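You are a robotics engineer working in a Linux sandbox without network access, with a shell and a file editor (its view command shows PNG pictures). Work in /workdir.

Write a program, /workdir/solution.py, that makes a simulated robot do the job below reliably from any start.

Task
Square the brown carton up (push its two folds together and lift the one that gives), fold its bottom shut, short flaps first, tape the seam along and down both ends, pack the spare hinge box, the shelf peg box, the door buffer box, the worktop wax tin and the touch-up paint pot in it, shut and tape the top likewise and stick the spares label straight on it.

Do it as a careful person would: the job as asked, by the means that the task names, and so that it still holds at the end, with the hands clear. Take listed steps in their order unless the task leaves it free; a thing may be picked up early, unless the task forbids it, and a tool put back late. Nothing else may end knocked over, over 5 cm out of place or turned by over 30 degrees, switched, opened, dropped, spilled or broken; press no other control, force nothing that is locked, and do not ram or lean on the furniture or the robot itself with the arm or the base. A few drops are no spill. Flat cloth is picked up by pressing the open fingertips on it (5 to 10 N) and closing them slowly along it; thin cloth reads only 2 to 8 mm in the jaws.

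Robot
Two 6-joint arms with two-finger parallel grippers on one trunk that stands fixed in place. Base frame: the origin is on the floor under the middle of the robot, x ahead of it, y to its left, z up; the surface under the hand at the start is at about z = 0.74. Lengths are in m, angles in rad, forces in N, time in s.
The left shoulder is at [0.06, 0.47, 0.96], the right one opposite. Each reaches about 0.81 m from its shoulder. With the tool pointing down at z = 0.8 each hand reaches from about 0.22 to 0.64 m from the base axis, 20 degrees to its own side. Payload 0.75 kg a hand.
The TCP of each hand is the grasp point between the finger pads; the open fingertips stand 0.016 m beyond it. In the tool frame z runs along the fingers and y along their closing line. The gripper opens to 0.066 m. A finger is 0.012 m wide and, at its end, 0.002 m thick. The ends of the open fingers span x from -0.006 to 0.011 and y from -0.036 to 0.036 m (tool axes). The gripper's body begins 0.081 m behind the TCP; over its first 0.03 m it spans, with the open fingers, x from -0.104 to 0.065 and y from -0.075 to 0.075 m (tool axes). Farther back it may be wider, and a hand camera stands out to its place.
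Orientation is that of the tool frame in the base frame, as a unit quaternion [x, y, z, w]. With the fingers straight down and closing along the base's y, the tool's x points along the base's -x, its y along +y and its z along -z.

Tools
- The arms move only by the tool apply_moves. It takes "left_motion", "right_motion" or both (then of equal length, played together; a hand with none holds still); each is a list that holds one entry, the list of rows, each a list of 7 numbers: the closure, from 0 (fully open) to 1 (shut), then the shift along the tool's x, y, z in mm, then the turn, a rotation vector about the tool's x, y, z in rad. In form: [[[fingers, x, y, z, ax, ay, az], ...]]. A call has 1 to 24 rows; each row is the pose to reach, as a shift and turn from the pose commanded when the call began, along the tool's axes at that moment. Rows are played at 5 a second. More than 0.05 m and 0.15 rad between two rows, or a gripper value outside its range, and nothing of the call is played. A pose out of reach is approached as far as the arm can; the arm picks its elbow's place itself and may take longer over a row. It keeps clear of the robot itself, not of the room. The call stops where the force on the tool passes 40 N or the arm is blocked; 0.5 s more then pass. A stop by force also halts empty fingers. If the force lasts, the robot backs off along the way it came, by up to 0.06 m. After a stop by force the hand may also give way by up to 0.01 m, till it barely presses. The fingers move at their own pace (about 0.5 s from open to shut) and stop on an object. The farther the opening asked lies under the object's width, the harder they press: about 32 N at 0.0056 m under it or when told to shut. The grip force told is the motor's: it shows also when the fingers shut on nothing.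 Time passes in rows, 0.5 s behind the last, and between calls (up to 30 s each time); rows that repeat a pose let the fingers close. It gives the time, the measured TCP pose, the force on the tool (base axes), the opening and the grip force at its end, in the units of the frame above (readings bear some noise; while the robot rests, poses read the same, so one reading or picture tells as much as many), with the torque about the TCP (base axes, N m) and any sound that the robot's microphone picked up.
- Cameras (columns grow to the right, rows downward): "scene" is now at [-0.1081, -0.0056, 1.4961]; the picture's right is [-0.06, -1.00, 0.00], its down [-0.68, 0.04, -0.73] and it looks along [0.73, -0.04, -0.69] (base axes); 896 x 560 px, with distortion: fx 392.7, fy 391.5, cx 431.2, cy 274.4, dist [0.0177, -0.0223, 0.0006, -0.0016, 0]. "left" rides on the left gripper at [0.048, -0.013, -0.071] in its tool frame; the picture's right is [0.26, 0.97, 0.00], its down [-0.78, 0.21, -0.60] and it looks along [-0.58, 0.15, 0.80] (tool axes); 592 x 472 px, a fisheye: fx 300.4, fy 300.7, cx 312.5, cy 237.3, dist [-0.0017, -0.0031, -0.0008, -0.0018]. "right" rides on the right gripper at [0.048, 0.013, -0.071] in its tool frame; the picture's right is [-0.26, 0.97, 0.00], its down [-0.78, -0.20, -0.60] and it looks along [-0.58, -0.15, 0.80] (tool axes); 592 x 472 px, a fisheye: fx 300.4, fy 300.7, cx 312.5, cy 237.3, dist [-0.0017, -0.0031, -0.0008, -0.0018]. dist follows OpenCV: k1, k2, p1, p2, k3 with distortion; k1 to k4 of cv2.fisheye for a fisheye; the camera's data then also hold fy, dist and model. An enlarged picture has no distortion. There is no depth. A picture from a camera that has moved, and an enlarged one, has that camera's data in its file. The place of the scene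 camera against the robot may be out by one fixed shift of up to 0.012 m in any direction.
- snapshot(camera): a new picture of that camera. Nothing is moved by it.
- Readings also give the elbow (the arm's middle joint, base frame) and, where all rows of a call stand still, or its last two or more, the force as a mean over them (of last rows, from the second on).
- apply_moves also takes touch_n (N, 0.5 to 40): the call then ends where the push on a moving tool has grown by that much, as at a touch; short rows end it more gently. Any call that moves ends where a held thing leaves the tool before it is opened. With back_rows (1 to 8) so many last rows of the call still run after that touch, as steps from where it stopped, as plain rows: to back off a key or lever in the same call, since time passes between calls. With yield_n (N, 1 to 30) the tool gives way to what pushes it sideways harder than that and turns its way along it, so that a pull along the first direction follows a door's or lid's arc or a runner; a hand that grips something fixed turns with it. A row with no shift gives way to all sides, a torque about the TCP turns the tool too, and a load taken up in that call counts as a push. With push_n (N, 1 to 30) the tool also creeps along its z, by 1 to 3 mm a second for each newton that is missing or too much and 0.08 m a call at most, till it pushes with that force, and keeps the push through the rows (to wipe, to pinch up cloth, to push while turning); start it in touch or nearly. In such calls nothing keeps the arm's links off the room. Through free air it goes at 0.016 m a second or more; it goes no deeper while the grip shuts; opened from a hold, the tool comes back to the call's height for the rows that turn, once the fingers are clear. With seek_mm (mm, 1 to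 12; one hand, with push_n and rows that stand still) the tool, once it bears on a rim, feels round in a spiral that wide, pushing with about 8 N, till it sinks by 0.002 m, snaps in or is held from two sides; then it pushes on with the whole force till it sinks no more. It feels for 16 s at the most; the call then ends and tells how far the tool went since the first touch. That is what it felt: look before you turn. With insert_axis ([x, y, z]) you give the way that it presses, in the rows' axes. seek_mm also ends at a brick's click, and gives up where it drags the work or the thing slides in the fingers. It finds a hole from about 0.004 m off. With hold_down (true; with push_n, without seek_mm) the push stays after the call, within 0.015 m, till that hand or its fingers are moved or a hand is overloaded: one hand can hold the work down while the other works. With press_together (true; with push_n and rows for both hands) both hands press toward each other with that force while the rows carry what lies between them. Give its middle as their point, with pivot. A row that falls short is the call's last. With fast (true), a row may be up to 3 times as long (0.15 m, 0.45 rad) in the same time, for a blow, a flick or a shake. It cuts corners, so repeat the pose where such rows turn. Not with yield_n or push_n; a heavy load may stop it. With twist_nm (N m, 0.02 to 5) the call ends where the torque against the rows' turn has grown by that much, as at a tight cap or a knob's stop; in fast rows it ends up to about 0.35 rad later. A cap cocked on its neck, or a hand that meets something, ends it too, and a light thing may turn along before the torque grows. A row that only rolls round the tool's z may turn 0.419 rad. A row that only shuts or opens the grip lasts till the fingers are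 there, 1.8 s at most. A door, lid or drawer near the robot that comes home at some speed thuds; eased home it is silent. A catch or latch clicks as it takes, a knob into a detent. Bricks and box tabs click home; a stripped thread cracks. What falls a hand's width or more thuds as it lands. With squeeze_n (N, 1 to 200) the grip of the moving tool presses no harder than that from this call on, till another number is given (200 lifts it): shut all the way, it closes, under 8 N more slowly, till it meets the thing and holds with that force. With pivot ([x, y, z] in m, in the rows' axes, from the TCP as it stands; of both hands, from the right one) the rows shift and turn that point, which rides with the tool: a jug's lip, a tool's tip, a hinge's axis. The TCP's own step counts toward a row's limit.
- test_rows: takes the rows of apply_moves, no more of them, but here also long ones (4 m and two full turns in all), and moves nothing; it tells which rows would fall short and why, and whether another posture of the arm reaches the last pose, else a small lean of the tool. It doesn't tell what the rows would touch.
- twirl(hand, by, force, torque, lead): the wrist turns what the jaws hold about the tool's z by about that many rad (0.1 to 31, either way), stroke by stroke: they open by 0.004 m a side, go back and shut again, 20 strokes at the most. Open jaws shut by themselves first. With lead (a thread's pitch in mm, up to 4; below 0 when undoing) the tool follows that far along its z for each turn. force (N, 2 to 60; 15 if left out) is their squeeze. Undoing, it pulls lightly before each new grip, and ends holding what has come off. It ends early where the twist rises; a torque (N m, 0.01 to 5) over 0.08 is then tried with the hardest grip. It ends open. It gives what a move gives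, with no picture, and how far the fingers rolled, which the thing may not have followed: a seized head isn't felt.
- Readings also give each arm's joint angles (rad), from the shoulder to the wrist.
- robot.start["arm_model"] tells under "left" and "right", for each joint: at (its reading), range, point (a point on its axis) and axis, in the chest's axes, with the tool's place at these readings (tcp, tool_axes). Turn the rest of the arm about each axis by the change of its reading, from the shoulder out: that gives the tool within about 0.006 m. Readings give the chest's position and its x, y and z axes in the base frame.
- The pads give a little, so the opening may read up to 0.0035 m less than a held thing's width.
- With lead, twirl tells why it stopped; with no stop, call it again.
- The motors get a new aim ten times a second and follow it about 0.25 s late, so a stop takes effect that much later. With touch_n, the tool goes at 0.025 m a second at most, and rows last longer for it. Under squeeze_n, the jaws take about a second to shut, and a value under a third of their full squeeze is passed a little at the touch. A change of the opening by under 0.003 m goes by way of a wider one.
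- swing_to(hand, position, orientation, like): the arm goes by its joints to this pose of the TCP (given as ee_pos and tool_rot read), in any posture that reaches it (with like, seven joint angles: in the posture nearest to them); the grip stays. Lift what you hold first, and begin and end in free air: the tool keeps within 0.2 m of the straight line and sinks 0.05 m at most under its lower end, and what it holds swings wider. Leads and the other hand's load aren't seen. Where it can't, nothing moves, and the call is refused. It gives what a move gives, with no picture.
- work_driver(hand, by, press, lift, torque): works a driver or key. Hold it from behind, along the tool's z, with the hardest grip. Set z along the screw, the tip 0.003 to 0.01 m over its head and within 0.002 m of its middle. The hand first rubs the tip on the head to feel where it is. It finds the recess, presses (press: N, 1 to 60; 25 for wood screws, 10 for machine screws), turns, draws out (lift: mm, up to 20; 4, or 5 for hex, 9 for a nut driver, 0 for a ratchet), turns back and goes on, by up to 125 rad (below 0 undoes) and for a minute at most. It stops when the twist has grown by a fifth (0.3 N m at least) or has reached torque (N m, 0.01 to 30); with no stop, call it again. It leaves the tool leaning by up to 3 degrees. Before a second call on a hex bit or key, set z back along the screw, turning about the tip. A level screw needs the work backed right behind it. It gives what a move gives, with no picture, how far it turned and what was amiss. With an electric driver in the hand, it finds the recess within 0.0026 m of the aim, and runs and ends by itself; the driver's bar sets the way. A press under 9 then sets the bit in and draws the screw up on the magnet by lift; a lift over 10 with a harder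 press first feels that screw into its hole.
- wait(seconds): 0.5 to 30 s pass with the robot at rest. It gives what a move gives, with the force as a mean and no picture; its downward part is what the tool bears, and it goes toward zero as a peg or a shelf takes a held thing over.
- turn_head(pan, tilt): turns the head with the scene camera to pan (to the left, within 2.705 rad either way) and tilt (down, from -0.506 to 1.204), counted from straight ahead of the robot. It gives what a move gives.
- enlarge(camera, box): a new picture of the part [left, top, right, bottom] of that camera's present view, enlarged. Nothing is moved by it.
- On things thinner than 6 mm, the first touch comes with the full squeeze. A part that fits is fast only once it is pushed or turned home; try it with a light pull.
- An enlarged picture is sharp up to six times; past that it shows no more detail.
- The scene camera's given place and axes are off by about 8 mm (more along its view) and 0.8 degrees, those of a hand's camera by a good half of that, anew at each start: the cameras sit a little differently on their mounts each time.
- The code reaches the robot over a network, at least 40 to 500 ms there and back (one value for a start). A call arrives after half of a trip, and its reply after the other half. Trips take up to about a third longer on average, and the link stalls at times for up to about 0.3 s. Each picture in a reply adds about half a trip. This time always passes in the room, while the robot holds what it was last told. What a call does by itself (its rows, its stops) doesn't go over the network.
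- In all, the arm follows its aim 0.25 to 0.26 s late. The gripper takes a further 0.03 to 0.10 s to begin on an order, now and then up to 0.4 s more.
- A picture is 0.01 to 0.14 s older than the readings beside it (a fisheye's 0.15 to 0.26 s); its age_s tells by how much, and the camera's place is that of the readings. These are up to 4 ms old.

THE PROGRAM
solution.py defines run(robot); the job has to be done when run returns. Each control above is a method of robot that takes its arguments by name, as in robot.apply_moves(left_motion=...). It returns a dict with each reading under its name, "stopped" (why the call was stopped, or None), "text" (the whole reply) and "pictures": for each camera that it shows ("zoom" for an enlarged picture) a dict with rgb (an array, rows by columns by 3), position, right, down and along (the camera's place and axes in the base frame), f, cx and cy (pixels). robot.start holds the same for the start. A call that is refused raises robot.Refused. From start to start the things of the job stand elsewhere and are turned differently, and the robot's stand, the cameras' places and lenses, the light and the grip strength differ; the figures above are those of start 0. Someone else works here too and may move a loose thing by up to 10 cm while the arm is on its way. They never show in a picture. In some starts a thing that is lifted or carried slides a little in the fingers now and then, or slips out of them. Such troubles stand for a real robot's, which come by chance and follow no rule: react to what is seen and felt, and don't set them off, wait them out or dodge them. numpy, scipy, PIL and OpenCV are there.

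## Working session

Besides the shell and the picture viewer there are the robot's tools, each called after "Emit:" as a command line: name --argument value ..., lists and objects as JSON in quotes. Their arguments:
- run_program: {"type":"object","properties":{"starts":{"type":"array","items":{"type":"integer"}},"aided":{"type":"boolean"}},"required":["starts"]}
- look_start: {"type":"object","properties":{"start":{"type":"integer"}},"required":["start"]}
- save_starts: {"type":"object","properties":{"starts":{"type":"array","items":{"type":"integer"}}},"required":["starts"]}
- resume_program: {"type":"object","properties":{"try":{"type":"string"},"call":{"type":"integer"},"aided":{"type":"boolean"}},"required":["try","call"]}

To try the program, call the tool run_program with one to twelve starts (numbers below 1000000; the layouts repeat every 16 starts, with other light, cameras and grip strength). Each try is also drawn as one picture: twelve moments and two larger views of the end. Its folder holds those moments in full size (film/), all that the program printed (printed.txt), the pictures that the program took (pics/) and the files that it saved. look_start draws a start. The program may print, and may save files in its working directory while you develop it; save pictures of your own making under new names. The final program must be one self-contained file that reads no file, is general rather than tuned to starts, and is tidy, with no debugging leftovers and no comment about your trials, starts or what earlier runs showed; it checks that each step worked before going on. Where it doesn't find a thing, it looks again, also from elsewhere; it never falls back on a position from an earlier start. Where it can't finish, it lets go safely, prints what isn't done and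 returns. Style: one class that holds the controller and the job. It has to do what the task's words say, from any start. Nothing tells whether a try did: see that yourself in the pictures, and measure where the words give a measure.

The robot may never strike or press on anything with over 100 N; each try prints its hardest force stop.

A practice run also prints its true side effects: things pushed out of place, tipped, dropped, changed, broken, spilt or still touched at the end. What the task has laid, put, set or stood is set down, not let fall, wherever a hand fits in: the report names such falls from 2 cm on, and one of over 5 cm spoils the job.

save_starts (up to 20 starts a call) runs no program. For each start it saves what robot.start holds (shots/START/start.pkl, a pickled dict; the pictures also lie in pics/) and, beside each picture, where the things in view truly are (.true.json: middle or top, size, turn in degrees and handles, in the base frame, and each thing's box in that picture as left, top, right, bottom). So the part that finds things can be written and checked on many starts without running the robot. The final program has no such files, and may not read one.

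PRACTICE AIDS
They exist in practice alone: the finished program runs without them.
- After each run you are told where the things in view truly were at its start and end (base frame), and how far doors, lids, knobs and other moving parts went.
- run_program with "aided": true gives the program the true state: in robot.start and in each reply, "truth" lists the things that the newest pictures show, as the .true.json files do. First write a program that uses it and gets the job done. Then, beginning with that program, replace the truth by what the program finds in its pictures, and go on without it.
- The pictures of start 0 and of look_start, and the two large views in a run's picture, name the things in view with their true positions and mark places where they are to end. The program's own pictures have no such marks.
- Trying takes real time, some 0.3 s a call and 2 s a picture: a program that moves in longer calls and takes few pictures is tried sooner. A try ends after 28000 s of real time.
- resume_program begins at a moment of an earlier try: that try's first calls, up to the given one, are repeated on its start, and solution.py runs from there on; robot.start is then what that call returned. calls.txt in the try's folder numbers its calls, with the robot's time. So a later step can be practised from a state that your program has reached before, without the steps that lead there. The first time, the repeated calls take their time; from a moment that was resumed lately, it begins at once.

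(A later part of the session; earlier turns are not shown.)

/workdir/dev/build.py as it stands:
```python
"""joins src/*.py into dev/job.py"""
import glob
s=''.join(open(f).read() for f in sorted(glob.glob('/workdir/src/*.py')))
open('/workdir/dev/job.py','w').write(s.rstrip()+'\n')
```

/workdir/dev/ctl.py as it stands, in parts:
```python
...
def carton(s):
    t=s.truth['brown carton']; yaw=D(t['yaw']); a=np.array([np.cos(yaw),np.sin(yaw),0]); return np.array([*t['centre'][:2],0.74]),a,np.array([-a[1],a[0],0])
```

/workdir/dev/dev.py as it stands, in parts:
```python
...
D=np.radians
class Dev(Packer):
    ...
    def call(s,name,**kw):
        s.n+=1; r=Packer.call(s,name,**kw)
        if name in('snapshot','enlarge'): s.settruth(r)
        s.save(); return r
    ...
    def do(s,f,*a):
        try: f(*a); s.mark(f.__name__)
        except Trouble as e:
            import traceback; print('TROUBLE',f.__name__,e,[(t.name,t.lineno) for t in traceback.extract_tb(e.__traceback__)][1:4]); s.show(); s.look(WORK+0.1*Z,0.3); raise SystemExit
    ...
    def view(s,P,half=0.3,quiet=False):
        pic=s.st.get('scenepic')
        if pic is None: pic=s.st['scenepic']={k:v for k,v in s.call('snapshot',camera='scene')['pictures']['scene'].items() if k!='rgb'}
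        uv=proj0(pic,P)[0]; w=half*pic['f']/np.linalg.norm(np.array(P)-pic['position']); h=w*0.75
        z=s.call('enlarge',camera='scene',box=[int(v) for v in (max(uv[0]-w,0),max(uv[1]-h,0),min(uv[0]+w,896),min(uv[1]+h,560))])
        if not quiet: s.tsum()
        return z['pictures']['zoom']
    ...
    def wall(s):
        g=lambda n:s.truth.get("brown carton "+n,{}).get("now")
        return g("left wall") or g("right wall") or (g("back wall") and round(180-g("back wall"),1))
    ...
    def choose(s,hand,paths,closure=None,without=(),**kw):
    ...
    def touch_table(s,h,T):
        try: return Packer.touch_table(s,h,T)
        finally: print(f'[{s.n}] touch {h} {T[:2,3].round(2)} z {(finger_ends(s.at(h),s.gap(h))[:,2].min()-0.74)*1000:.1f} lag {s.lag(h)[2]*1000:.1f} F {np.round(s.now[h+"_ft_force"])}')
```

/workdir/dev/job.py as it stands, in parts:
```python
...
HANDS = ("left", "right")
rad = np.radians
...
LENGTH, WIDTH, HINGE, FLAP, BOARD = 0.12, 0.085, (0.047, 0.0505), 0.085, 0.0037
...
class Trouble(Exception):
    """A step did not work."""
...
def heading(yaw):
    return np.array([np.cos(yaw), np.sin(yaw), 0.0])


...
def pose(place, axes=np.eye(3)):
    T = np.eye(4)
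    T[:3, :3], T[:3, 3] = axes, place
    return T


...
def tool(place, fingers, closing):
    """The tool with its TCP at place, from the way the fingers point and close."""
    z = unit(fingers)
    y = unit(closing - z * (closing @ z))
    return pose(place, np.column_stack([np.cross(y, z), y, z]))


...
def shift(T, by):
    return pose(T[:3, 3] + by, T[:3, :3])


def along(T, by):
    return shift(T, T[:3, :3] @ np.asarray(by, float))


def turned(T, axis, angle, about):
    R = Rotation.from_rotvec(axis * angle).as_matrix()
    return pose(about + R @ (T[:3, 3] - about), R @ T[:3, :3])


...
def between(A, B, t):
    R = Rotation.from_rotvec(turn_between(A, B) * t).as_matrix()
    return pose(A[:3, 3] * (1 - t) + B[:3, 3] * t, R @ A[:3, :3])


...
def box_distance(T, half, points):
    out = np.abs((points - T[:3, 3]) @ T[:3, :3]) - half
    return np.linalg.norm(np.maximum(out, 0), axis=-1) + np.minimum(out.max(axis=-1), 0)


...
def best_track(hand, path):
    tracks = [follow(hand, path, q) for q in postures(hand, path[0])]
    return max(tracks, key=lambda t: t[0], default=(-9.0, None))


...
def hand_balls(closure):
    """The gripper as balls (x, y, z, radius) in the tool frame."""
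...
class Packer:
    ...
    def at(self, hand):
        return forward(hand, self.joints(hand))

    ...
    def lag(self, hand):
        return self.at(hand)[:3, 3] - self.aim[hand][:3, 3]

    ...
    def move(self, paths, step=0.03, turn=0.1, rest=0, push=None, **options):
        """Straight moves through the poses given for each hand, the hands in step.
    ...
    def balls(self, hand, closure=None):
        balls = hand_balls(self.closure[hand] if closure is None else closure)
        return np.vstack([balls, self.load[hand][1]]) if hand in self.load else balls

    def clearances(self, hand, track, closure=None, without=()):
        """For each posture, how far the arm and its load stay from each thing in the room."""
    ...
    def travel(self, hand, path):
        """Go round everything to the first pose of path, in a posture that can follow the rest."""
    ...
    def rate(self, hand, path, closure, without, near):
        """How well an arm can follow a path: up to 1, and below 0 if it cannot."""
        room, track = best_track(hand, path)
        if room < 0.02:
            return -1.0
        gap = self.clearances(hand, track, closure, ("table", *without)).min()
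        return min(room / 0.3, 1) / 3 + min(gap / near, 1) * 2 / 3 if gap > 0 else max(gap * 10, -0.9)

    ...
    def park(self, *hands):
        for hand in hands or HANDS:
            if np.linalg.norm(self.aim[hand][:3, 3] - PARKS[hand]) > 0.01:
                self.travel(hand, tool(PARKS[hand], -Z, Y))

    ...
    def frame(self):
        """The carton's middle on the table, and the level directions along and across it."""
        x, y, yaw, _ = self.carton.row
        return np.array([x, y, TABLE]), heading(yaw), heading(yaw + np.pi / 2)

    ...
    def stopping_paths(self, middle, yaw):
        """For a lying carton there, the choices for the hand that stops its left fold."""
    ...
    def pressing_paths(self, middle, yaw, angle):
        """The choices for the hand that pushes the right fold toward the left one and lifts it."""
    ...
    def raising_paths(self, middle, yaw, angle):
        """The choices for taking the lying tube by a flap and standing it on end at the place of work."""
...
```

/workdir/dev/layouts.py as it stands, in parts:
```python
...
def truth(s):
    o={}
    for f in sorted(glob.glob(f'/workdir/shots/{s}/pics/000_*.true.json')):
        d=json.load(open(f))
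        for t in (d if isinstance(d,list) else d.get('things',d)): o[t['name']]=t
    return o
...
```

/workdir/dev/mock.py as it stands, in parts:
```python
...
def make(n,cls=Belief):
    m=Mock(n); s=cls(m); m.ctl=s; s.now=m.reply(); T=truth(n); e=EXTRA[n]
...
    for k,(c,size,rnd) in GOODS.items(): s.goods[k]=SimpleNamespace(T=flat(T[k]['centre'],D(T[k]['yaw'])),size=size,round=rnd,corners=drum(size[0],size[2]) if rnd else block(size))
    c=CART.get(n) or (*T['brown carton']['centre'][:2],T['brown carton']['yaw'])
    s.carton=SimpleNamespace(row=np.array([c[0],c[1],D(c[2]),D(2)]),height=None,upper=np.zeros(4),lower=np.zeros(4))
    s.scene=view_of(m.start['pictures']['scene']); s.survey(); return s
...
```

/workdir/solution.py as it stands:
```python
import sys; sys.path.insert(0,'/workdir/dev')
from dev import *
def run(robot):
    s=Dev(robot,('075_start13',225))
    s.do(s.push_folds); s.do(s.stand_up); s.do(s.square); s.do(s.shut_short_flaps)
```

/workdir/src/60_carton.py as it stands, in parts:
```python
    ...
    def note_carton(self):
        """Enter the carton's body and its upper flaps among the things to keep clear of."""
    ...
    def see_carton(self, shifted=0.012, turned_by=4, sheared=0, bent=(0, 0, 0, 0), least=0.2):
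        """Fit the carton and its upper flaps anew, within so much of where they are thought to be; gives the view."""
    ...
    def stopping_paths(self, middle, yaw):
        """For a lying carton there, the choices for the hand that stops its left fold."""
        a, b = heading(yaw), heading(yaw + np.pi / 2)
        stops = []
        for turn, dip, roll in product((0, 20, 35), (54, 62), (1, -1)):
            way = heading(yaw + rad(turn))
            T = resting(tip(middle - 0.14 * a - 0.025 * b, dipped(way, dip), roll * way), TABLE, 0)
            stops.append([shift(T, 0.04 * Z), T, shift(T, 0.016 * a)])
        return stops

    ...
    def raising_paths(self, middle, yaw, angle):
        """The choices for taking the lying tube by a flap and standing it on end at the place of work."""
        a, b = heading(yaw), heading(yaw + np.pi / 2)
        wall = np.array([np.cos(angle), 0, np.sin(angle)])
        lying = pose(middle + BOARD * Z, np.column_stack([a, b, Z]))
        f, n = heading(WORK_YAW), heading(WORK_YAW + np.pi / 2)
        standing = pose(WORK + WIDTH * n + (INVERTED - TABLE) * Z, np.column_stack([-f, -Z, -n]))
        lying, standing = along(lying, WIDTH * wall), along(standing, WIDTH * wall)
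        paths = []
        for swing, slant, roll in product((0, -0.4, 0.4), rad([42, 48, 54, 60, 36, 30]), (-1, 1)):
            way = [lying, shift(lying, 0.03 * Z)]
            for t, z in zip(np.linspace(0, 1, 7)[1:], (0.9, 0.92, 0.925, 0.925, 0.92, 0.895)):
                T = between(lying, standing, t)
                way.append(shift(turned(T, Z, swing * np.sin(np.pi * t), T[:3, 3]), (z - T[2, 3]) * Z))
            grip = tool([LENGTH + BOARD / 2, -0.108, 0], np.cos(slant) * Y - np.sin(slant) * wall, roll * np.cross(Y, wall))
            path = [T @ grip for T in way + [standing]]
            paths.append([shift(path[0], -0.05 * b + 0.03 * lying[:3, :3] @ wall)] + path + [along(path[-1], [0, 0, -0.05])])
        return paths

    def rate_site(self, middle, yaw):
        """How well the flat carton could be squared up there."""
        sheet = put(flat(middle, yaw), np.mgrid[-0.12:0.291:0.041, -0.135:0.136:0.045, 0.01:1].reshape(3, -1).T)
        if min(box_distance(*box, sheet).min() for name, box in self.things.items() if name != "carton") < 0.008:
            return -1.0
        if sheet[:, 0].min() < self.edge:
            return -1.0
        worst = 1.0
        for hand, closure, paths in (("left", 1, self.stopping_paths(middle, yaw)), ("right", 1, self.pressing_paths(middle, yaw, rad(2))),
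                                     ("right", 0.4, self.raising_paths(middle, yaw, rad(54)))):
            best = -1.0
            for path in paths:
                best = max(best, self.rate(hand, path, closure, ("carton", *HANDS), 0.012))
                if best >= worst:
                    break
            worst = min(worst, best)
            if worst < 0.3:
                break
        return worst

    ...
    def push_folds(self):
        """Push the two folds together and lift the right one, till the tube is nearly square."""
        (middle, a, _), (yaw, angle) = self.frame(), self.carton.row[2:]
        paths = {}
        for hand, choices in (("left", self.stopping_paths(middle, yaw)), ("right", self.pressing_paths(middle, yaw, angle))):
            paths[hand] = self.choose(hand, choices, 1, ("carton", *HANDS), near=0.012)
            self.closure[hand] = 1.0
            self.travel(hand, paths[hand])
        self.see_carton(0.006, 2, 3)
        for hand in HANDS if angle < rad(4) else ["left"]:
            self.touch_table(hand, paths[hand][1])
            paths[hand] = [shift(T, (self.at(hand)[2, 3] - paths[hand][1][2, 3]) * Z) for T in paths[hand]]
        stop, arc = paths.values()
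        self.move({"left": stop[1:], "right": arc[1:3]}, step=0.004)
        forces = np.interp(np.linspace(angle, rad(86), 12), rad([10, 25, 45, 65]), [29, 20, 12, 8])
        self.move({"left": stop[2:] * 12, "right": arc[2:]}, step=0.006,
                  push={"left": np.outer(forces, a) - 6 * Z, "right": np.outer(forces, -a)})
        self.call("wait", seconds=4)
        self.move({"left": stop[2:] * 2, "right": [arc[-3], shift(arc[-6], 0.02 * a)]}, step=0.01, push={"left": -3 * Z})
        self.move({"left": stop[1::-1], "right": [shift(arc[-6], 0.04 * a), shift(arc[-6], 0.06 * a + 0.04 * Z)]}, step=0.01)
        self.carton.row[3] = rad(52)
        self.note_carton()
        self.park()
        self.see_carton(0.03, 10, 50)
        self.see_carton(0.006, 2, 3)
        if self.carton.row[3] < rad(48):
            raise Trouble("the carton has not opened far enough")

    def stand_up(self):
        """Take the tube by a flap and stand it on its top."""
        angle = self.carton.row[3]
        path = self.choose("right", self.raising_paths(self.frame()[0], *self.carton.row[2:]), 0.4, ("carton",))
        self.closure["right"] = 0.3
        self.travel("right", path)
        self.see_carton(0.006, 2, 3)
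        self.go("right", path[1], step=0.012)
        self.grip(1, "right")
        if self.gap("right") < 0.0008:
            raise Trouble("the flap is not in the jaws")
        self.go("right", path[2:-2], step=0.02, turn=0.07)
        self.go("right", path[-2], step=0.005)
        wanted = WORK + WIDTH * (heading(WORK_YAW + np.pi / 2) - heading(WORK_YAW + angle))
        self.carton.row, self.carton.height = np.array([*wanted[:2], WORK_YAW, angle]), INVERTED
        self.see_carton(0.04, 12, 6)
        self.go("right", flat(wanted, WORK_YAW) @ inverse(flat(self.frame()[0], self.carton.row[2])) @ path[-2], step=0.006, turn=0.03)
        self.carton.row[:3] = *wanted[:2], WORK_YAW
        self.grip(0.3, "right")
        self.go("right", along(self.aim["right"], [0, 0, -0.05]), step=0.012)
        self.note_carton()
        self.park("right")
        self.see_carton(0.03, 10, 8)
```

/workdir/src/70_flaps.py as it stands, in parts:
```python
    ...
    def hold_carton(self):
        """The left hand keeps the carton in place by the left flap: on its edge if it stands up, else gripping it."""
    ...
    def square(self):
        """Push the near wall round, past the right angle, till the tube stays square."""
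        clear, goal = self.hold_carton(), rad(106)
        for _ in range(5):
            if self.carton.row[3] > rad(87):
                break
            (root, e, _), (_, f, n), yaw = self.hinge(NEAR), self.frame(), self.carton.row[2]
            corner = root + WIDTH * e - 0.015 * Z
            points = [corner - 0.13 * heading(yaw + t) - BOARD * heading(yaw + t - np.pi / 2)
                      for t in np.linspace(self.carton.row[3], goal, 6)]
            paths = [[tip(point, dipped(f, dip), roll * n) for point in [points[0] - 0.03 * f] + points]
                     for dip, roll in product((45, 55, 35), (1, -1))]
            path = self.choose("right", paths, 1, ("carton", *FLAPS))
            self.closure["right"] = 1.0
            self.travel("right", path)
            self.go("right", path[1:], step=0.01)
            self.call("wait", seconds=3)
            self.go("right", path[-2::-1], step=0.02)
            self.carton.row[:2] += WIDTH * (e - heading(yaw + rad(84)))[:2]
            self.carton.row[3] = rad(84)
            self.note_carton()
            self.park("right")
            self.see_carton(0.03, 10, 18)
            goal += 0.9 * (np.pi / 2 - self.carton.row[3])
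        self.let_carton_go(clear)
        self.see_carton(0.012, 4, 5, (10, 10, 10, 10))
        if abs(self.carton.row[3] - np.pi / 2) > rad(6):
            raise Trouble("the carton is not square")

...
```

```bash
cd /workdir; sed -n 3,30p runs/026_*/solution.py | cut -c1-300; grep -o "wall [0-9.]*" runs/026_*/printed.txt | tr '\n' ' '; echo; grep -o "wall [0-9.]*" runs/025_*/printed.txt | tr '\n' ' '
```

```text
def run(robot):
    s=Ctl(robot,('025',74)); s.look([0.5,-0.2,0.8]); C,a,b=carton(s)
    s.by('left',0.043*Z,step=0.005); s.look(C+0.08*a+0.05*Z); s.by('left',-0.05*b,step=0.005); s.look(C+0.08*a+0.05*Z)
    s.call('wait',seconds=30); s.look(C+0.08*a+0.05*Z)
wall 67.1 wall 67.1 wall 66.3 wall 66.3 
wall 20.0 wall 20.4 wall 24.5 wall 33.9 wall 35.9 wall 36.8 wall 38.9 wall 39.3 wall 39.3 wall 66.7 wall 66.7 
```

```bash
cd /workdir; sed -n 12,24p runs/025_*/solution.py | cut -c1-260; cat > solution.py <<'E'
import sys; sys.path.insert(0,'/workdir/dev')
from dev import *
def run(robot):
    s=Dev(robot,('083_start13',229)); V=[0.45,-0.2,0.82]
    (middle, a, _), (yaw, angle) = s.frame(), s.carton.row[2:]
    paths = {h:s.choose(h,c,1,("carton",*HANDS),near=0.012) for h,c in (("left", s.stopping_paths(middle, yaw)), ("right", s.pressing_paths(middle, yaw, angle)))}
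    def sh(t):
        s.view(V,0.28,True); c=s.truth['brown carton']; print(s.n,t,'wall',s.wall(),c['tilt'],'L',(s.lag('left')*1000).round(),np.round(s.now['left_ft_force']),'R',(s.lag('right')*1000).round(),np.round(s.now['right_ft_force']))
    for hand in HANDS:
        s.touch_table(hand, paths[hand][1]); paths[hand] = [shift(T, (s.at(hand)[2, 3] - paths[hand][1][2, 3]) * Z) for T in paths[hand]]
    stop, arc = paths.values()
    s.move({"left": stop[1:], "right": arc[1:3]}, step=0.004)
    A=np.linspace(angle, rad(86), 12); forces = np.interp(A, rad([10, 25, 45, 65]), [29, 20, 12, 8])
    for t,T,F in zip(A,arc[2:],forces):
        s.move({'left':stop[2],'right':T},step=0.006,push={'left':F*a-6*Z,'right':-F*a})
        if t>0.5: sh((round(np.degrees(t)),round(F)))
    for _ in range(3): s.call('wait',seconds=8); sh('wait')
    for k in (-2,-3,-4,-5,-6):
        s.move({'left':stop[2],'right':arc[k]},step=0.006,push={'left':-3*Z}); sh(k)
E
```

```text
        s.mv('right',[R(D(x)) for x in np.linspace(s.last,th,7)[1:]],step=0.02); s.last=th
        if say: s.show('arc %d'%th,['right']); s.look(C+0.08*a+0.05*Z)
    s.by('left',0.034*Z,step=0.01)
    # drag it closer, then clamp deep
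    tl=D(52); L=tip(C-0.02*a-0.122*b+0.012*Z,-Z*np.cos(tl)+b*np.sin(tl),-a)
    s.mv('left',L,step=0.01); s.by('left',-0.045*Z,step=0.005); s.show('hop',['left']); s.look(C+0.08*a+0.05*Z); C,a,b=carton(s); H=C+0.12*a+0.0035*Z
    def rel():
        to(20,0); s.look(C+0.08*a+0.05*Z)
    for th,t in ((90,0),(90,5),(90,30),(100,0),(110,0),(115,0),(120,0),(120,10)):
        to(th,0); print(th,t,end='')
        if t: s.call('wait',seconds=t)
        rel()
    s.call('wait',seconds=30); s.look(C+0.08*a+0.05*Z)
```

Emit:
resume_program --try "083_start13" --call 229 --aided true

```text
start 13: the program ran to its end; ended at 529 s after 42 calls; force stops 0; side effects: spares carton right is still touched; picture: runs/084_start13/film.png
truly, at the start (base frame, m): brown carton middle [0.487, -0.142, 0.742], turned -112.0 degrees; spare hinge box middle [0.392, 0.192, 0.757], turned 100.0 degrees; brown carton inside top [0.445, -0.126, 0.828], turned -112.0 degrees; shelf peg box middle [0.338, 0.027, 0.753], turned -52.0 degrees; door buffer box middle [0.494, 0.179, 0.755], turned -62.0 degrees; worktop wax tin middle [0.37, 0.286, 0.753], turned -118.0 degrees; touch-up paint pot middle [0.48, 0.069, 0.765], turned -167.0 degrees; spares label middle [0.609, 0.121, 0.815], turned -94.0 degrees; brown carton left bottom flap middle [0.416, -0.076, 0.749], turned to 0.0 degrees (shut 90.0, open 0.0); brown carton front bottom flap middle [0.399, -0.107, 0.742], turned to 0.0 degrees (shut 90.0, open 0.0); brown carton back bottom flap middle [0.337, -0.265, 0.752], turned to 0.0 degrees (shut 90.0, open 0.0); brown carton left wall middle [0.499, -0.109, 0.749], turned to 2.0 degrees (shut 90.0, open 0.0); label feeder middle [0.635, 0.119, 0.777],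 turned -94.0 degrees; brown carton back wall middle [0.424, -0.3, 0.752], turned to 178.0 degrees (shut 90.0, open 0.0); brown carton left top flap middle [0.583, -0.143, 0.749], turned to 0.0 degrees (shut 90.0, open 0.0); brown carton front top flap middle [0.574, -0.177, 0.742], turned to 0.0 degrees (shut 90.0, open 0.0)
truly, at the end (base frame, m): brown carton middle [0.474, -0.128, 0.742], turned -89.0 degrees; spare hinge box middle [0.392, 0.192, 0.757], turned 100.0 degrees; brown carton inside top [0.43, -0.129, 0.828], turned -89.0 degrees; shelf peg box middle [0.46, 0.38, 0.753], turned -134.0 degrees; door buffer box middle [0.494, 0.179, 0.755], turned -62.0 degrees; worktop wax tin middle [0.37, 0.286, 0.753], turned -118.0 degrees; touch-up paint pot middle [0.561, 0.278, 0.765], turned -169.0 degrees; spares label middle [0.609, 0.121, 0.815], turned -94.0 degrees; brown carton left wall middle [0.473, -0.062, 0.809], turned to 49.2 degrees (shut 90.0, open 0.0); brown carton right wall middle [0.478, -0.305, 0.807], turned to 49.2 degrees (shut 90.0, open 0.0); brown carton right bottom flap middle [0.388, -0.307, 0.807], turned to 0.1 degrees (shut 90.0, open 0.0); brown carton left bottom flap middle [0.383, -0.064, 0.809], turned to 0.0 degrees (shut 90.0, open 0.0); brown carton back wall middle [0.477, -0.239, 0.874], turned to 130.8 degrees (shut 90.0, open 0.0); brown carton back bottom flap middle [0.383, -0.241, 0.874], turned to 0.0 degrees (shut 90.0, open 0.0); brown carton left top flap middle [0.563, -0.061, 0.809], turned to 0.0 degrees (shut 90.0, open 0.0); brown carton front bottom flap middle [0.381, -0.13, 0.742], turned to 0.1 degrees (shut 90.0, open 0.0)
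truly, parts that move: brown carton left bottom flap turns from 90 (shut) to 0 (open) degrees: 0 at the start, 0 to 0 on the way, 0 at the end; brown carton front bottom flap turns from 90 (shut) to 0 (open) degrees: 0 at the start, 0 to 0.1 on the way, 0.1 at the end; brown carton back bottom flap turns from 90 (shut) to 0 (open) degrees: 0 at the start, 0 to 0 on the way, 0 at the end; brown carton left wall turns from 90 (shut) to 0 (open) degrees: 2 at the start, 2 to 100.4 on the way, 49.2 at the end; brown carton back wall turns from 90 (shut) to 0 (open) degrees: 178 at the start, 79.6 to 178 on the way, 130.8 at the end; brown carton left top flap turns from 90 (shut) to 0 (open) degrees: 0 at the start, 0 to 0 on the way, 0 at the end; brown carton front top flap turns from 90 (shut) to 0 (open) degrees: 0 at the start, 0 to 0.1 on the way, 0.1 at the end; brown carton right wall turns from 90 (shut) to 0 (open) degrees: 2 at the start, 2 to 100.4 on the way, 49.2 at the end
[231] touch left [0.45 0.03] z 0.4 lag 4.3 F [-2.  3.  4.]
[233] touch right [ 0.45 -0.44] z 0.4 lag 4.3 F [-8. -2. 13.]
241 (33, 17) wall 31.3 0 L [ 1. -5.  2.] [-2. 13.  4.] R [-4. -3.  3.] [ -2. -14.   4.]
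243 (40, 14) wall 38.9 0 L [ 1. -5.  2.] [-1. 12.  5.] R [ 0. -4.  5.] [ -3. -13.   6.]
245 (48, 11) wall 47.0 0 L [ 1. -4.  1.] [1. 8. 5.] R [ 2. -5.  6.] [ -3. -10.   6.]
247 (55, 10) wall 60.6 0 L [-3. -7.  1.] [1. 4. 2.] R [-1.  8.  2.] [-1. -3. -0.]
249 (63, 8) wall 68.4 0 L [-3. -8. -0.] [3. 3. 5.] R [-2.  9.  2.] [ 0. -3. -0.]
251 (71, 8) wall 76.1 0 L [-3. -7. -1.] [2. 2. 5.] R [-3.  9.  1.] [ 0. -1. -1.]
253 (78, 8) wall 83.5 0 L [-3. -7.  0.] [3. 2. 4.] R [-3.  7.  0.] [ 0. -2. -1.]
255 (86, 8) wall 94.6 0 L [-3. -7. -0.] [1. 2. 3.] R [ 1. -5. -1.] [-2. -8.  2.]
257 wait wall 98.0 1 L [-3. -7. -0.] [1. 3. 2.] R [ 2. -3. -1.] [-2. -6.  1.]
259 wait wall 99.3 1 L [-3. -7. -0.] [1. 2. 2.] R [ 3. -1.  0.] [-1. -5.  0.]
261 wait wall 100.4 1 L [-3. -7. -0.] [2. 4. 2.] R [3. 0. 0.] [-1. -6.  1.]
263 -2 wall 79.9 0 L [-3. -7.  0.] [-1. -2.  3.] R [-2. -2. -3.] [ 2. -1.  0.]
265 -3 wall 72.3 0 L [-3. -7.  0.] [-1. -2.  3.] R [-1. -0. -1.] [ 2.  0. -1.]
267 -4 wall 64.3 0 L [-3. -7.  0.] [-0. -2.  3.] R [-1. -2.  0.] [ 0. -0.  1.]
269 -5 wall 57.1 0 L [-3. -7.  0.] [ 0. -1.  3.] R [ 0. -0. -0.] [1. 1. 1.]
271 -6 wall 49.2 0 L [-3. -7.  0.] [ 0. -1.  3.] R [-0. -1. -1.] [ 0. -0.  1.]
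```

```bash
cd /workdir; cat /tmp/m1.py; cat dev/mock.py | head -80
```

```text
import sys; sys.path.insert(0,'/workdir/dev')
from mock import *
class B(Belief):
    def attempt(s,f,*a,**k): return f(*a)
    def free_good(s,n):
        Belief.free_good(s,n); print('freed',n); s.goods[n].T[:3,3]=s.free_spots(n,s.goods[n].T[0,3]+np.arange(-0.06,0.061,0.015),s.goods[n].T[1,3]+np.arange(-0.06,0.061,0.015))[0]
def fn(s):
    s.step(s.clear_table); r=s.carton.row.copy(); print([n[:8] for n,g in s.goods.items() if g.T[1,3]<0.11])
    s.step(s.lay_ready); print(((s.carton.row-r)[:2]).round(2),s.carton.row[:2].round(3),round(np.degrees(s.carton.row[2])),round(s.rate_site(s.frame()[0],s.carton.row[2]),2))
    s.step(s.push_folds); s.step(s.stand_up)
each(fn,[int(a) for a in sys.argv[1:]] or range(16),B)
"""kinematic mock with perfect belief: from mock import make; s=make(layout)"""
import sys,io,contextlib,traceback; sys.path.insert(0,'/workdir/dev')
from dev import *
from layouts import truth
# gun x,y,yaw; label x,y,yaw; edge; leaflet front x,y,yaw
EXTRA={0:(.482,-.564,14,.45,.124,4,.222,.71,-.35,-11),1:(.50,-.57,26,.585,.195,-22,.26,.72,-.2,-10),2:(.53,-.565,20,.645,.13,28,.27,.76,-.18,10),3:(.603,-.592,15,.675,.196,22,.32,.78,-.2,0),
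4:(.43,-.675,33,.50,.13,-5,.2,.72,-.42,-5),5:(.52,-.535,24,.60,.22,-8,.24,.67,-.14,3),6:(.53,-.61,0,.535,.13,4,.2,.67,-.24,0),7:(.368,-.641,-4,.476,.109,2,.226,.622,-.409,11),
8:(.51,-.575,10,.62,.22,17,.32,.72,-.26,5),9:(.50,-.60,27,.58,.16,5,.27,.8,-.25,2),10:(.43,-.55,18,.635,.09,-15,.22,.67,-.33,-6),11:(.57,-.575,-3,.645,.23,10,.32,.82,-.17,-10),
12:(.374,-.656,10,.48,.08,0,.222,.66,-.34,-1),13:(.546,-.595,-8,.609,.121,-4,.28,.73,-.27,0),14:(.55,-.55,-8,.575,.24,15,.25,.69,-.12,3),15:(.45,-.585,35,.535,.11,5,.2,.66,-.27,0)}
CART={6:(.38,-.23,-92),10:(.42,-.11,-97)}
class Mock:
    class Refused(Exception): pass
    def __init__(s,n):
        s.start=pickle.load(open(f'/workdir/shots/{n%16}/start.pkl','rb')); s.r=dict(s.start); s.calls=0; s.rows=0
    def reply(s,**kw):
        c=s.ctl; r=dict(s.r,stopped=None,text='',**kw); s.calls+=1
        for h in HANDS:
            T=c.aim[h]; q=c.q[h]*([-1,1,1,-1,1,-1] if h=='left' else 1)
            r[h+'_ee_pos']=T[:3,3].tolist(); r[h+'_tool_rot']=Rotation.from_matrix(T[:3,:3]).as_quat().tolist(); r[h+'_joint angles']=np.insert(q,2,0).tolist()
            g=0.066*(1-c.closure[h])
            if c.closure[h]==1: g=c.goods[c.target].size[1]-0.001 if c.target else 0.022 if c.target==0 else 0.003
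            if h in c.held and c.closure[h]==1: g=0.022 if c.held[h].name=='tape gun' else c.goods[c.held[h].name].size[1]
            r[h+'_finger_gap']=g
        return r
    def apply_moves(s,**kw):
        for h in HANDS:
            P=np.eye(4)
            for r in kw.get(h+'_motion',[[]])[0]:
                T=pose(np.array(r[1:4])/1000,Rotation.from_rotvec(r[4:]).as_matrix())
                if steps(P,T,0.05,0.15)>1: print('ROW TOO LONG',h)
                P=T
        s.rows+=max(len(kw.get(h+'_motion',[[]])[0]) for h in HANDS)
        return s.reply()
    def wait(s,**kw): return s.reply()
class Belief(Dev):
    target=None; verbose=False
    def save(s): pass
    def look(s,*a): s.robot.calls+=1; return None
    def see_carton(s,*a,**k): s.robot.calls+=1; s.believe(*a); s.note_carton()
    def believe(s,a=0,b=0,c=0,*r):
        if c==18: s.carton.row[3]=np.pi/2
    def find_good(s,n): g=s.goods[n]; s.things[n]=(g.T,g.size/2); return g
    def find_gun(s): s.note_gun()
    def find_label(s): s.things["label feeder"]=(along(s.label,[0.0145,0,-0.037]),np.array([0.0715,0.06,0.039]))
    def find_furniture(s): pass
    def touch_table(s,h,T): s.go(h,T); return True
    def pick(s,h,n,g): s.target=n; return Dev.pick(s,h,n,g)
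    def set_down(s,*a,**k): Dev.set_down(s,*a,**k); s.target=None
    def see_gun(s): pass
    def bear(s,h,F,*a): s.go(h,s.aim[h],push=F)
    def take_gun(s): s.target=0; Dev.take_gun(s); s.target=None; s.heard='snap'
    def call(s,*a,**k): s.heard='snap'; return Dev.call(s,*a,**k)
    def play(s,tracks,**k):
        for row in zip(*tracks.values()):
            q=dict(s.q); q.update({h:e[0] for h,e in zip(tracks,row)})
            (a,ra),(b,rb)=(arm_balls(h,q[h][None],s.balls(h)) for h in HANDS)
            d=(np.linalg.norm(a[0][:,None]-b[0],axis=-1)-ra[:,None]-rb).min()
            for key,v in [('hands',d)]+[('room',leeway(q[h])) for h in tracks]+[(n,(box_distance(*s.things[n],p[0])-r).min()) for n in ('trunk','leaflet','label feeder','tape gun') if n in s.things and not (n=='tape gun' and s.target==0) for p,r in ((a,ra),(b,rb))]:
                s.low[key]=min(s.low.get(key,9),v)
        return Dev.play(s,tracks,**k)
    low={}
    def step(s,fn,*a):
        s.low={}; c=s.robot.calls
        try: fn(*a)
        finally:
            bad={k:round(float(v),3) for k,v in s.low.items() if v<(0.06 if k=='room' else 0.004)}
            if bad: print(fn.__name__,bad)
    def rate_site(s,m,y): return Packer.rate_site(s,m,y)
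job.still_there=lambda *a:True
def make(n,cls=Belief):
    m=Mock(n); s=cls(m); m.ctl=s; s.now=m.reply(); T=truth(n); e=EXTRA[n]
    s.gun=flat([e[0],e[1],0.769],D(e[2])); s.label=flat([e[3],e[4],0.815],D(e[5])); s.edge=e[6]; s.left_edge=[.46,.55,.5,.52,.36,.55,.44,.4,.46,.44,.51,.52,.4,.52,.55,.38][n]
    s.things['leaflet']=(along(flat([e[7],e[8],0.87],D(e[9])),[0.1,0,0]),np.array([0.1,0.22,0.13]))
    for k,(c,size,rnd) in GOODS.items(): s.goods[k]=SimpleNamespace(T=flat(T[k]['centre'],D(T[k]['yaw'])),size=size,round=rnd,corners=drum(size[0],size[2]) if rnd else block(size))
    c=CART.get(n) or (*T['brown carton']['centre'][:2],T['brown carton']['yaw'])
    s.carton=SimpleNamespace(row=np.array([c[0],c[1],D(c[2]),D(2)]),height=None,upper=np.zeros(4),lower=np.zeros(4))
    s.scene=view_of(m.start['pictures']['scene']); s.survey(); return s
def each(fn,layouts,cls=Belief):
    from multiprocessing import Pool
    global one
```

```bash
cd /workdir; export OMP_NUM_THREADS=1; cat > /tmp/m4.py <<'E'
import sys; sys.path.insert(0,'/workdir/dev')
from mock import *
s=make(13,Belief); s.park()
for n in GOODS: s.things.pop(n)
s.things.pop('label feeder')
for site in ((0.47,-0.13,-90),(0.43,-0.11,-90),(0.45,-0.155,-100),(0.5,-0.13,-80)):
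  for ang in (34,40,46,54):
    P=s.raising_paths(np.array([*site[:2],TABLE]),D(site[2]),D(ang)); r=[s.rate('right',p,0.4,('carton',*HANDS),0.012) for p in P]; k=int(np.argmax(r))
    room,tr=best_track('right',P[k]); print(site,ang,k,round(r[k],2),round(room,2),s.clearances('right',tr,0.4,('table','carton',*HANDS)).min(axis=0).round(3)[:4])
E
python3 /tmp/m4.py
```

```text
(0.47, -0.13, -90) 34 6 1.0 0.31 [0.034 0.025 0.32  0.168]
(0.47, -0.13, -90) 40 6 0.98 0.28 [0.051 0.026 0.32  0.182]
(0.47, -0.13, -90) 46 6 0.98 0.28 [0.066 0.031 0.32  0.198]
(0.47, -0.13, -90) 54 16 0.95 0.25 [0.076 0.031 0.334 0.23 ]
(0.43, -0.11, -90) 34 6 -0.15 0.18 [ 0.034 -0.015  0.36   0.21 ]
(0.43, -0.11, -90) 40 6 -0.06 0.16 [ 0.051 -0.006  0.36   0.223]
(0.43, -0.11, -90) 46 6 0.53 0.16 [0.066 0.006 0.36  0.238]
(0.43, -0.11, -90) 54 2 0.44 0.15 [0.076 0.005 0.36  0.279]
(0.45, -0.155, -100) 34 6 -0.33 0.07 [ 0.034 -0.033  0.392  0.227]
(0.45, -0.155, -100) 40 6 -0.24 0.05 [ 0.051 -0.024  0.389  0.235]
(0.45, -0.155, -100) 46 6 -0.05 0.06 [ 0.066 -0.005  0.38   0.246]
(0.45, -0.155, -100) 54 4 0.37 0.13 [0.076 0.004 0.355 0.273]
(0.5, -0.13, -80) 34 0 1.0 0.37 [0.022 0.041 0.278 0.126]
(0.5, -0.13, -80) 40 0 1.0 0.32 [0.038 0.053 0.28  0.144]
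(0.5, -0.13, -80) 46 2 1.0 0.44 [0.059 0.084 0.269 0.156]
(0.5, -0.13, -80) 54 2 1.0 0.39 [0.076 0.089 0.273 0.182]
```

```bash
cd /workdir; python3 - <<'E'
p='src/60_carton.py'; s=open(p).read()
s=s.replace('''for swing, slant, roll in product((0, -0.4, 0.4), rad([42, 48, 54, 60, 36, 30]), (-1, 1)):''','''for up, swing, slant, roll in product((0, 0.04), (0, -0.4, 0.4), rad([42, 50, 58, 34]), (-1, 1)):''')
s=s.replace('''grip = tool([LENGTH + BOARD / 2, -0.108, 0], np.cos''','''grip = tool([LENGTH + BOARD / 2, -0.108, 0] + up * wall, np.cos''')
s=s.replace("self.raising_paths(middle, yaw, rad(54))","self.raising_paths(middle, yaw, rad(39))")
s=s.replace("product((0, 20, 35), (54, 62), (1, -1))","product((0, 20, 35), (50, 58), (1, -1))")
s=s.replace("rad(86), 12","rad(90), 12")
s=s.replace("[29, 20, 12, 8]","[29, 20, 11, 6]")
s=s.replace('''        self.call("wait", seconds=4)
        self.move({"left": stop[2:] * 2, "right": [arc[-3], shift(arc[-6], 0.02 * a)]}, step=0.01, push={"left": -3 * Z})
        self.move({"left": stop[1::-1], "right": [shift(arc[-6], 0.04 * a), shift(arc[-6], 0.06 * a + 0.04 * Z)]}, step=0.01)
        self.carton.row[3] = rad(52)''','''        self.call("wait", seconds=15)
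        self.move({"left": stop[2:] * 3, "right": arc[-3:-8:-2]}, step=0.01, push={"left": -3 * Z})
        self.move({"left": stop[1::-1], "right": [shift(arc[-7], 0.045 * a), shift(arc[-7], 0.06 * a + 0.04 * Z)]}, step=0.01)
        self.carton.row[3] = rad(42)''')
s=s.replace('''        self.see_carton(0.03, 10, 50)
        self.see_carton(0.006, 2, 3)
        if self.carton.row[3] < rad(48):''','''        self.see_carton(0.03, 10, 41)
        self.see_carton(0.006, 2, 3)
        if self.carton.row[3] < rad(32):''')
open(p,'w').write(s)
p='src/70_flaps.py'; s=open(p).read()
s=s.replace("self.hold_carton(), rad(106)","self.hold_carton(), rad(118)")
open(p,'w').write(s)
E
export OMP_NUM_THREADS=1; sed -i 's/(34,40,46,54)/(36,42)/' /tmp/m4.py; python3 /tmp/m4.py
cat > solution.py <<'E'
import sys; sys.path.insert(0,'/workdir/dev')
from dev import *
def run(robot):
    s=Dev(robot,('075_start13',225))
    s.do(s.push_folds); s.do(s.stand_up); s.do(s.square); s.do(s.shut_short_flaps)
E
```

```text
(0.47, -0.13, -90) 36 28 0.98 0.28 [0.062 0.03  0.325 0.172]
(0.47, -0.13, -90) 42 4 0.96 0.26 [0.056 0.025 0.325 0.19 ]
(0.43, -0.11, -90) 36 28 0.2 0.14 [0.062 0.001 0.365 0.212]
(0.43, -0.11, -90) 42 28 0.8 0.12 [0.083 0.017 0.365 0.228]
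(0.45, -0.155, -100) 36 4 -0.35 0.05 [ 0.038 -0.035  0.396  0.234]
(0.45, -0.155, -100) 42 4 -0.19 0.04 [ 0.056 -0.019  0.392  0.243]
(0.5, -0.13, -80) 36 0 1.0 0.35 [0.027 0.045 0.279 0.132]
(0.5, -0.13, -80) 42 0 1.0 0.3 [0.043 0.057 0.281 0.15 ]
```

Emit:
resume_program --try "075_start13" --call 225 --aided true

```text
start 13: the program ran to its end; ended at 547 s after 30 calls; force stops 0; side effects: spares carton right bottom is still touched; spares carton back bottom is still touched; picture: runs/085_start13/film.png
truly, at the start (base frame, m): brown carton middle [0.487, -0.142, 0.742], turned -112.0 degrees; spare hinge box middle [0.392, 0.192, 0.757], turned 100.0 degrees; brown carton inside top [0.445, -0.126, 0.828], turned -112.0 degrees; shelf peg box middle [0.338, 0.027, 0.753], turned -52.0 degrees; door buffer box middle [0.494, 0.179, 0.755], turned -62.0 degrees; worktop wax tin middle [0.37, 0.286, 0.753], turned -118.0 degrees; touch-up paint pot middle [0.48, 0.069, 0.765], turned -167.0 degrees; spares label middle [0.609, 0.121, 0.815], turned -94.0 degrees; brown carton left bottom flap middle [0.416, -0.076, 0.749], turned to 0.0 degrees (shut 90.0, open 0.0); brown carton front bottom flap middle [0.399, -0.107, 0.742], turned to 0.0 degrees (shut 90.0, open 0.0); brown carton back bottom flap middle [0.337, -0.265, 0.752], turned to 0.0 degrees (shut 90.0, open 0.0); brown carton left wall middle [0.499, -0.109, 0.749], turned to 2.0 degrees (shut 90.0, open 0.0); label feeder middle [0.635, 0.119, 0.777], turned -94.0 degrees; brown carton back wall middle [0.424, -0.3, 0.752], turned to 178.0 degrees (shut 90.0, open 0.0); brown carton left top flap middle [0.583, -0.143, 0.749], turned to 0.0 degrees (shut 90.0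, open 0.0); brown carton front top flap middle [0.574, -0.177, 0.742], turned to 0.0 degrees (shut 90.0, open 0.0)
truly, at the end (base frame, m): brown carton middle [0.374, -0.083, 0.885], turned -130.0 degrees; spare hinge box middle [0.392, 0.192, 0.757], turned 100.0 degrees; brown carton inside top [0.432, -0.139, 0.939], turned -130.0 degrees; shelf peg box middle [0.46, 0.38, 0.753], turned -134.0 degrees; door buffer box middle [0.494, 0.179, 0.755], turned -62.0 degrees; worktop wax tin middle [0.37, 0.286, 0.753], turned -118.0 degrees; touch-up paint pot middle [0.561, 0.278, 0.765], turned -169.0 degrees; spares label middle [0.609, 0.121, 0.815], turned -94.0 degrees; brown carton right bottom flap middle [0.28, -0.26, 0.961], turned to 2.2 degrees (shut 90.0, open 0.0); brown carton back bottom flap middle [0.355, -0.255, 0.977], turned to -0.2 degrees (shut 90.0, open 0.0); brown carton right wall middle [0.292, -0.26, 0.872], turned to 38.0 degrees (shut 90.0, open 0.0); brown carton back wall middle [0.369, -0.255, 0.884], turned to 142.0 degrees (shut 90.0, open 0.0); brown carton front bottom flap middle [0.359, -0.083, 0.977], turned to 0.1 degrees (shut 90.0, open 0.0); brown carton right top flap middle [0.306, -0.26, 0.783], turned to 0.0 degrees (shut 90.0, open 0.0); brown carton left bottom flap middle [0.437, -0.078, 0.985], turned to 0.0 degrees (shut 90.0, open 0.0); brown carton back top flap middle [0.389, -0.26, 0.793], turned to -9.9 degrees (shut 90.0, open 0.0)
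truly, parts that move: brown carton left bottom flap turns from 90 (shut) to 0 (open) degrees: 0 at the start, 0 to 0 on the way, 0 at the end; brown carton front bottom flap turns from 90 (shut) to 0 (open) degrees: 0 at the start, 0 to 0.1 on the way, 0.1 at the end; brown carton back bottom flap turns from 90 (shut) to 0 (open) degrees: 0 at the start, -0.2 to 0 on the way, -0.2 at the end; brown carton left wall turns from 90 (shut) to 0 (open) degrees: 2 at the start, 2 to 97.1 on the way, 40.2 at the end; brown carton back wall turns from 90 (shut) to 0 (open) degrees: 178 at the start, 82.9 to 178 on the way, 142 at the end; brown carton left top flap turns from 90 (shut) to 0 (open) degrees: 0 at the start, 0 to 0 on the way, 0 at the end; brown carton front top flap turns from 90 (shut) to 0 (open) degrees: 0 at the start, 0 to 0.1 on the way, 0.1 at the end; brown carton right wall turns from 90 (shut) to 0 (open) degrees: 2 at the start, 2 to 97.1 on the way, 38 at the end
[229] C 0.472 -0.123 -90 3 f0.39 e-2,0,-1 w2.0 t0
[231] touch left [0.45 0.03] z 0.3 lag 4.3 F [-2.  3.  4.]
[233] touch right [ 0.45 -0.44] z 1.1 lag 5.0 F [-6. -2. 14.]
[244] C 0.475 -0.127 -89 41 f0.36 e-2,-2,-0 wNone t0
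[245] C 0.475 -0.127 -89 41 f0.36 e-2,-2,-0 wNone t0
== push_folds [245]
[248] C 0.474 -0.126 -89 40 f0.37 e-3,-1,-0 w40.2 t0
[254] C 0.345 -0.172 47 41 f0.06 e-28,-3,-3 w38.0 t83 |0/0 0/0 0/2 0/-0
TROUBLE stand_up the carton is not as it should be [('stand_up', 1359), ('see_carton', 81), ('see_carton', 1151)]
[254]  | l [0.297 0.499 1.08 ] e[-3.  -1.   0.3] 0.3d F[ 0. -0.  1.] g0.0 | r [ 0.273 -0.257  1.009] e[10.6  4.  25.9] 5.0d F[-3. -4. 31.] g2.5
```

View /workdir/runs/085_start13/o0254.jpg

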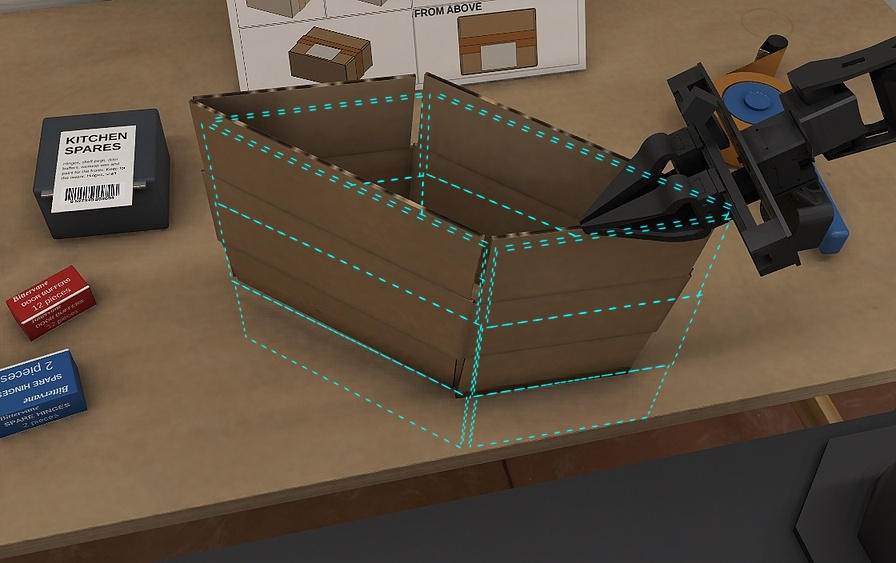

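```bash
cd /workdir; python3 - <<'E'
p='src/60_carton.py'; s=open(p).read()
a=s.index('        paths = []\n        for up, swing'); b=s.index('    def rate_site(self')
s=s[:a]+'''        roof, balls = (pose(WIDTH * wall), np.array([LENGTH, INVERTED - TABLE, BOARD])), hand_balls(0.5)
        paths = []
        for swing, up, slant, roll in product((0, -0.4, 0.4), (0.035, 0.02, 0.005), rad([42, 50, 58, 34]), (-1, 1)):
            grip = tool([-LENGTH - BOARD / 2, -0.11, 0] + up * wall, np.cos(slant) * Y - np.sin(slant) * wall, roll * np.cross(Y, wall))
            if (box_distance(*roof, put(grip, balls[:, :3])) > balls[:, 3]).all():
                way = [lying, shift(lying, 0.03 * Z)]
                for t, z in zip(np.linspace(0, 1, 7)[1:], (0.9, 0.92, 0.925, 0.925, 0.92, 0.895)):
                    T = between(lying, standing, t)
                    way.append(shift(turned(T, Z, swing * np.sin(np.pi * t), T[:3, 3]), (z - T[2, 3]) * Z))
                clear = shift(along(grip, [0, 0, -0.03]), -0.03 * Y)
                paths.append([lying @ clear] + [T @ grip for T in way + [standing]] + [standing @ clear])
        return paths

'''+s[b:]
a=s.index('    def stand_up(self')
s=s[:a]+'''    def stand_up(self):
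        """Take the tube by a flap and stand it on its top."""
        angle = self.carton.row[3]
        path = self.choose("right", self.raising_paths(self.frame()[0], *self.carton.row[2:]), 0.5, ("carton",))
        self.closure["right"] = 0.5
        self.travel("right", path)
        self.see_carton(0.006, 2, 3)
        self.go("right", path[1], step=0.01)
        self.grip(1, "right")
        self.see_carton(0.006, 2, 5)
        if self.gap("right") < 0.0008:
            raise Trouble("the flap is not in the jaws")
        self.go("right", path[2:-2], step=0.02, turn=0.07)
        self.go("right", path[-2], step=0.005)
        wanted = WORK + WIDTH * (heading(WORK_YAW + np.pi / 2) - heading(WORK_YAW + angle))
        self.carton.row, self.carton.height = np.array([*wanted[:2], WORK_YAW, angle]), INVERTED
        self.grip(0.5, "right")
        self.go("right", path[-1], step=0.012)
        self.note_carton()
        self.park("right")
        self.see_carton(0.04, 15, 12)
'''
s=s.replace('("right", 0.4, self.raising_paths','("right", 0.5, self.raising_paths')
open(p,'w').write(s)
E
export OMP_NUM_THREADS=1; sed -i 's/0\.4,(/0.5,(/g; s/print(site,ang,k,/print(site,ang,len(P),k,/' /tmp/m4.py; python3 /tmp/m4.py
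```

```text
(0.47, -0.13, -90) 36 30 20 0.77 0.22 [0.048 0.009 0.253 0.349]
(0.47, -0.13, -90) 42 39 16 -0.08 0.29 [ 0.073 -0.008  0.23   0.377]
(0.43, -0.11, -90) 36 30 3 -0.3 0.05 [ 0.054 -0.03   0.252  0.385]
(0.43, -0.11, -90) 42 39 33 -0.1 0.66 [ 0.063 -0.01   0.23   0.338]
(0.45, -0.155, -100) 36 30 27 -0.06 0.65 [ 0.045 -0.006  0.25   0.348]
(0.45, -0.155, -100) 42 39 34 0.89 0.2 [0.069 0.015 0.228 0.329]
(0.5, -0.13, -80) 36 30 22 0.78 0.11 [0.054 0.054 0.252 0.311]
(0.5, -0.13, -80) 42 39 30 1.0 0.32 [0.058 0.03  0.235 0.347]
```

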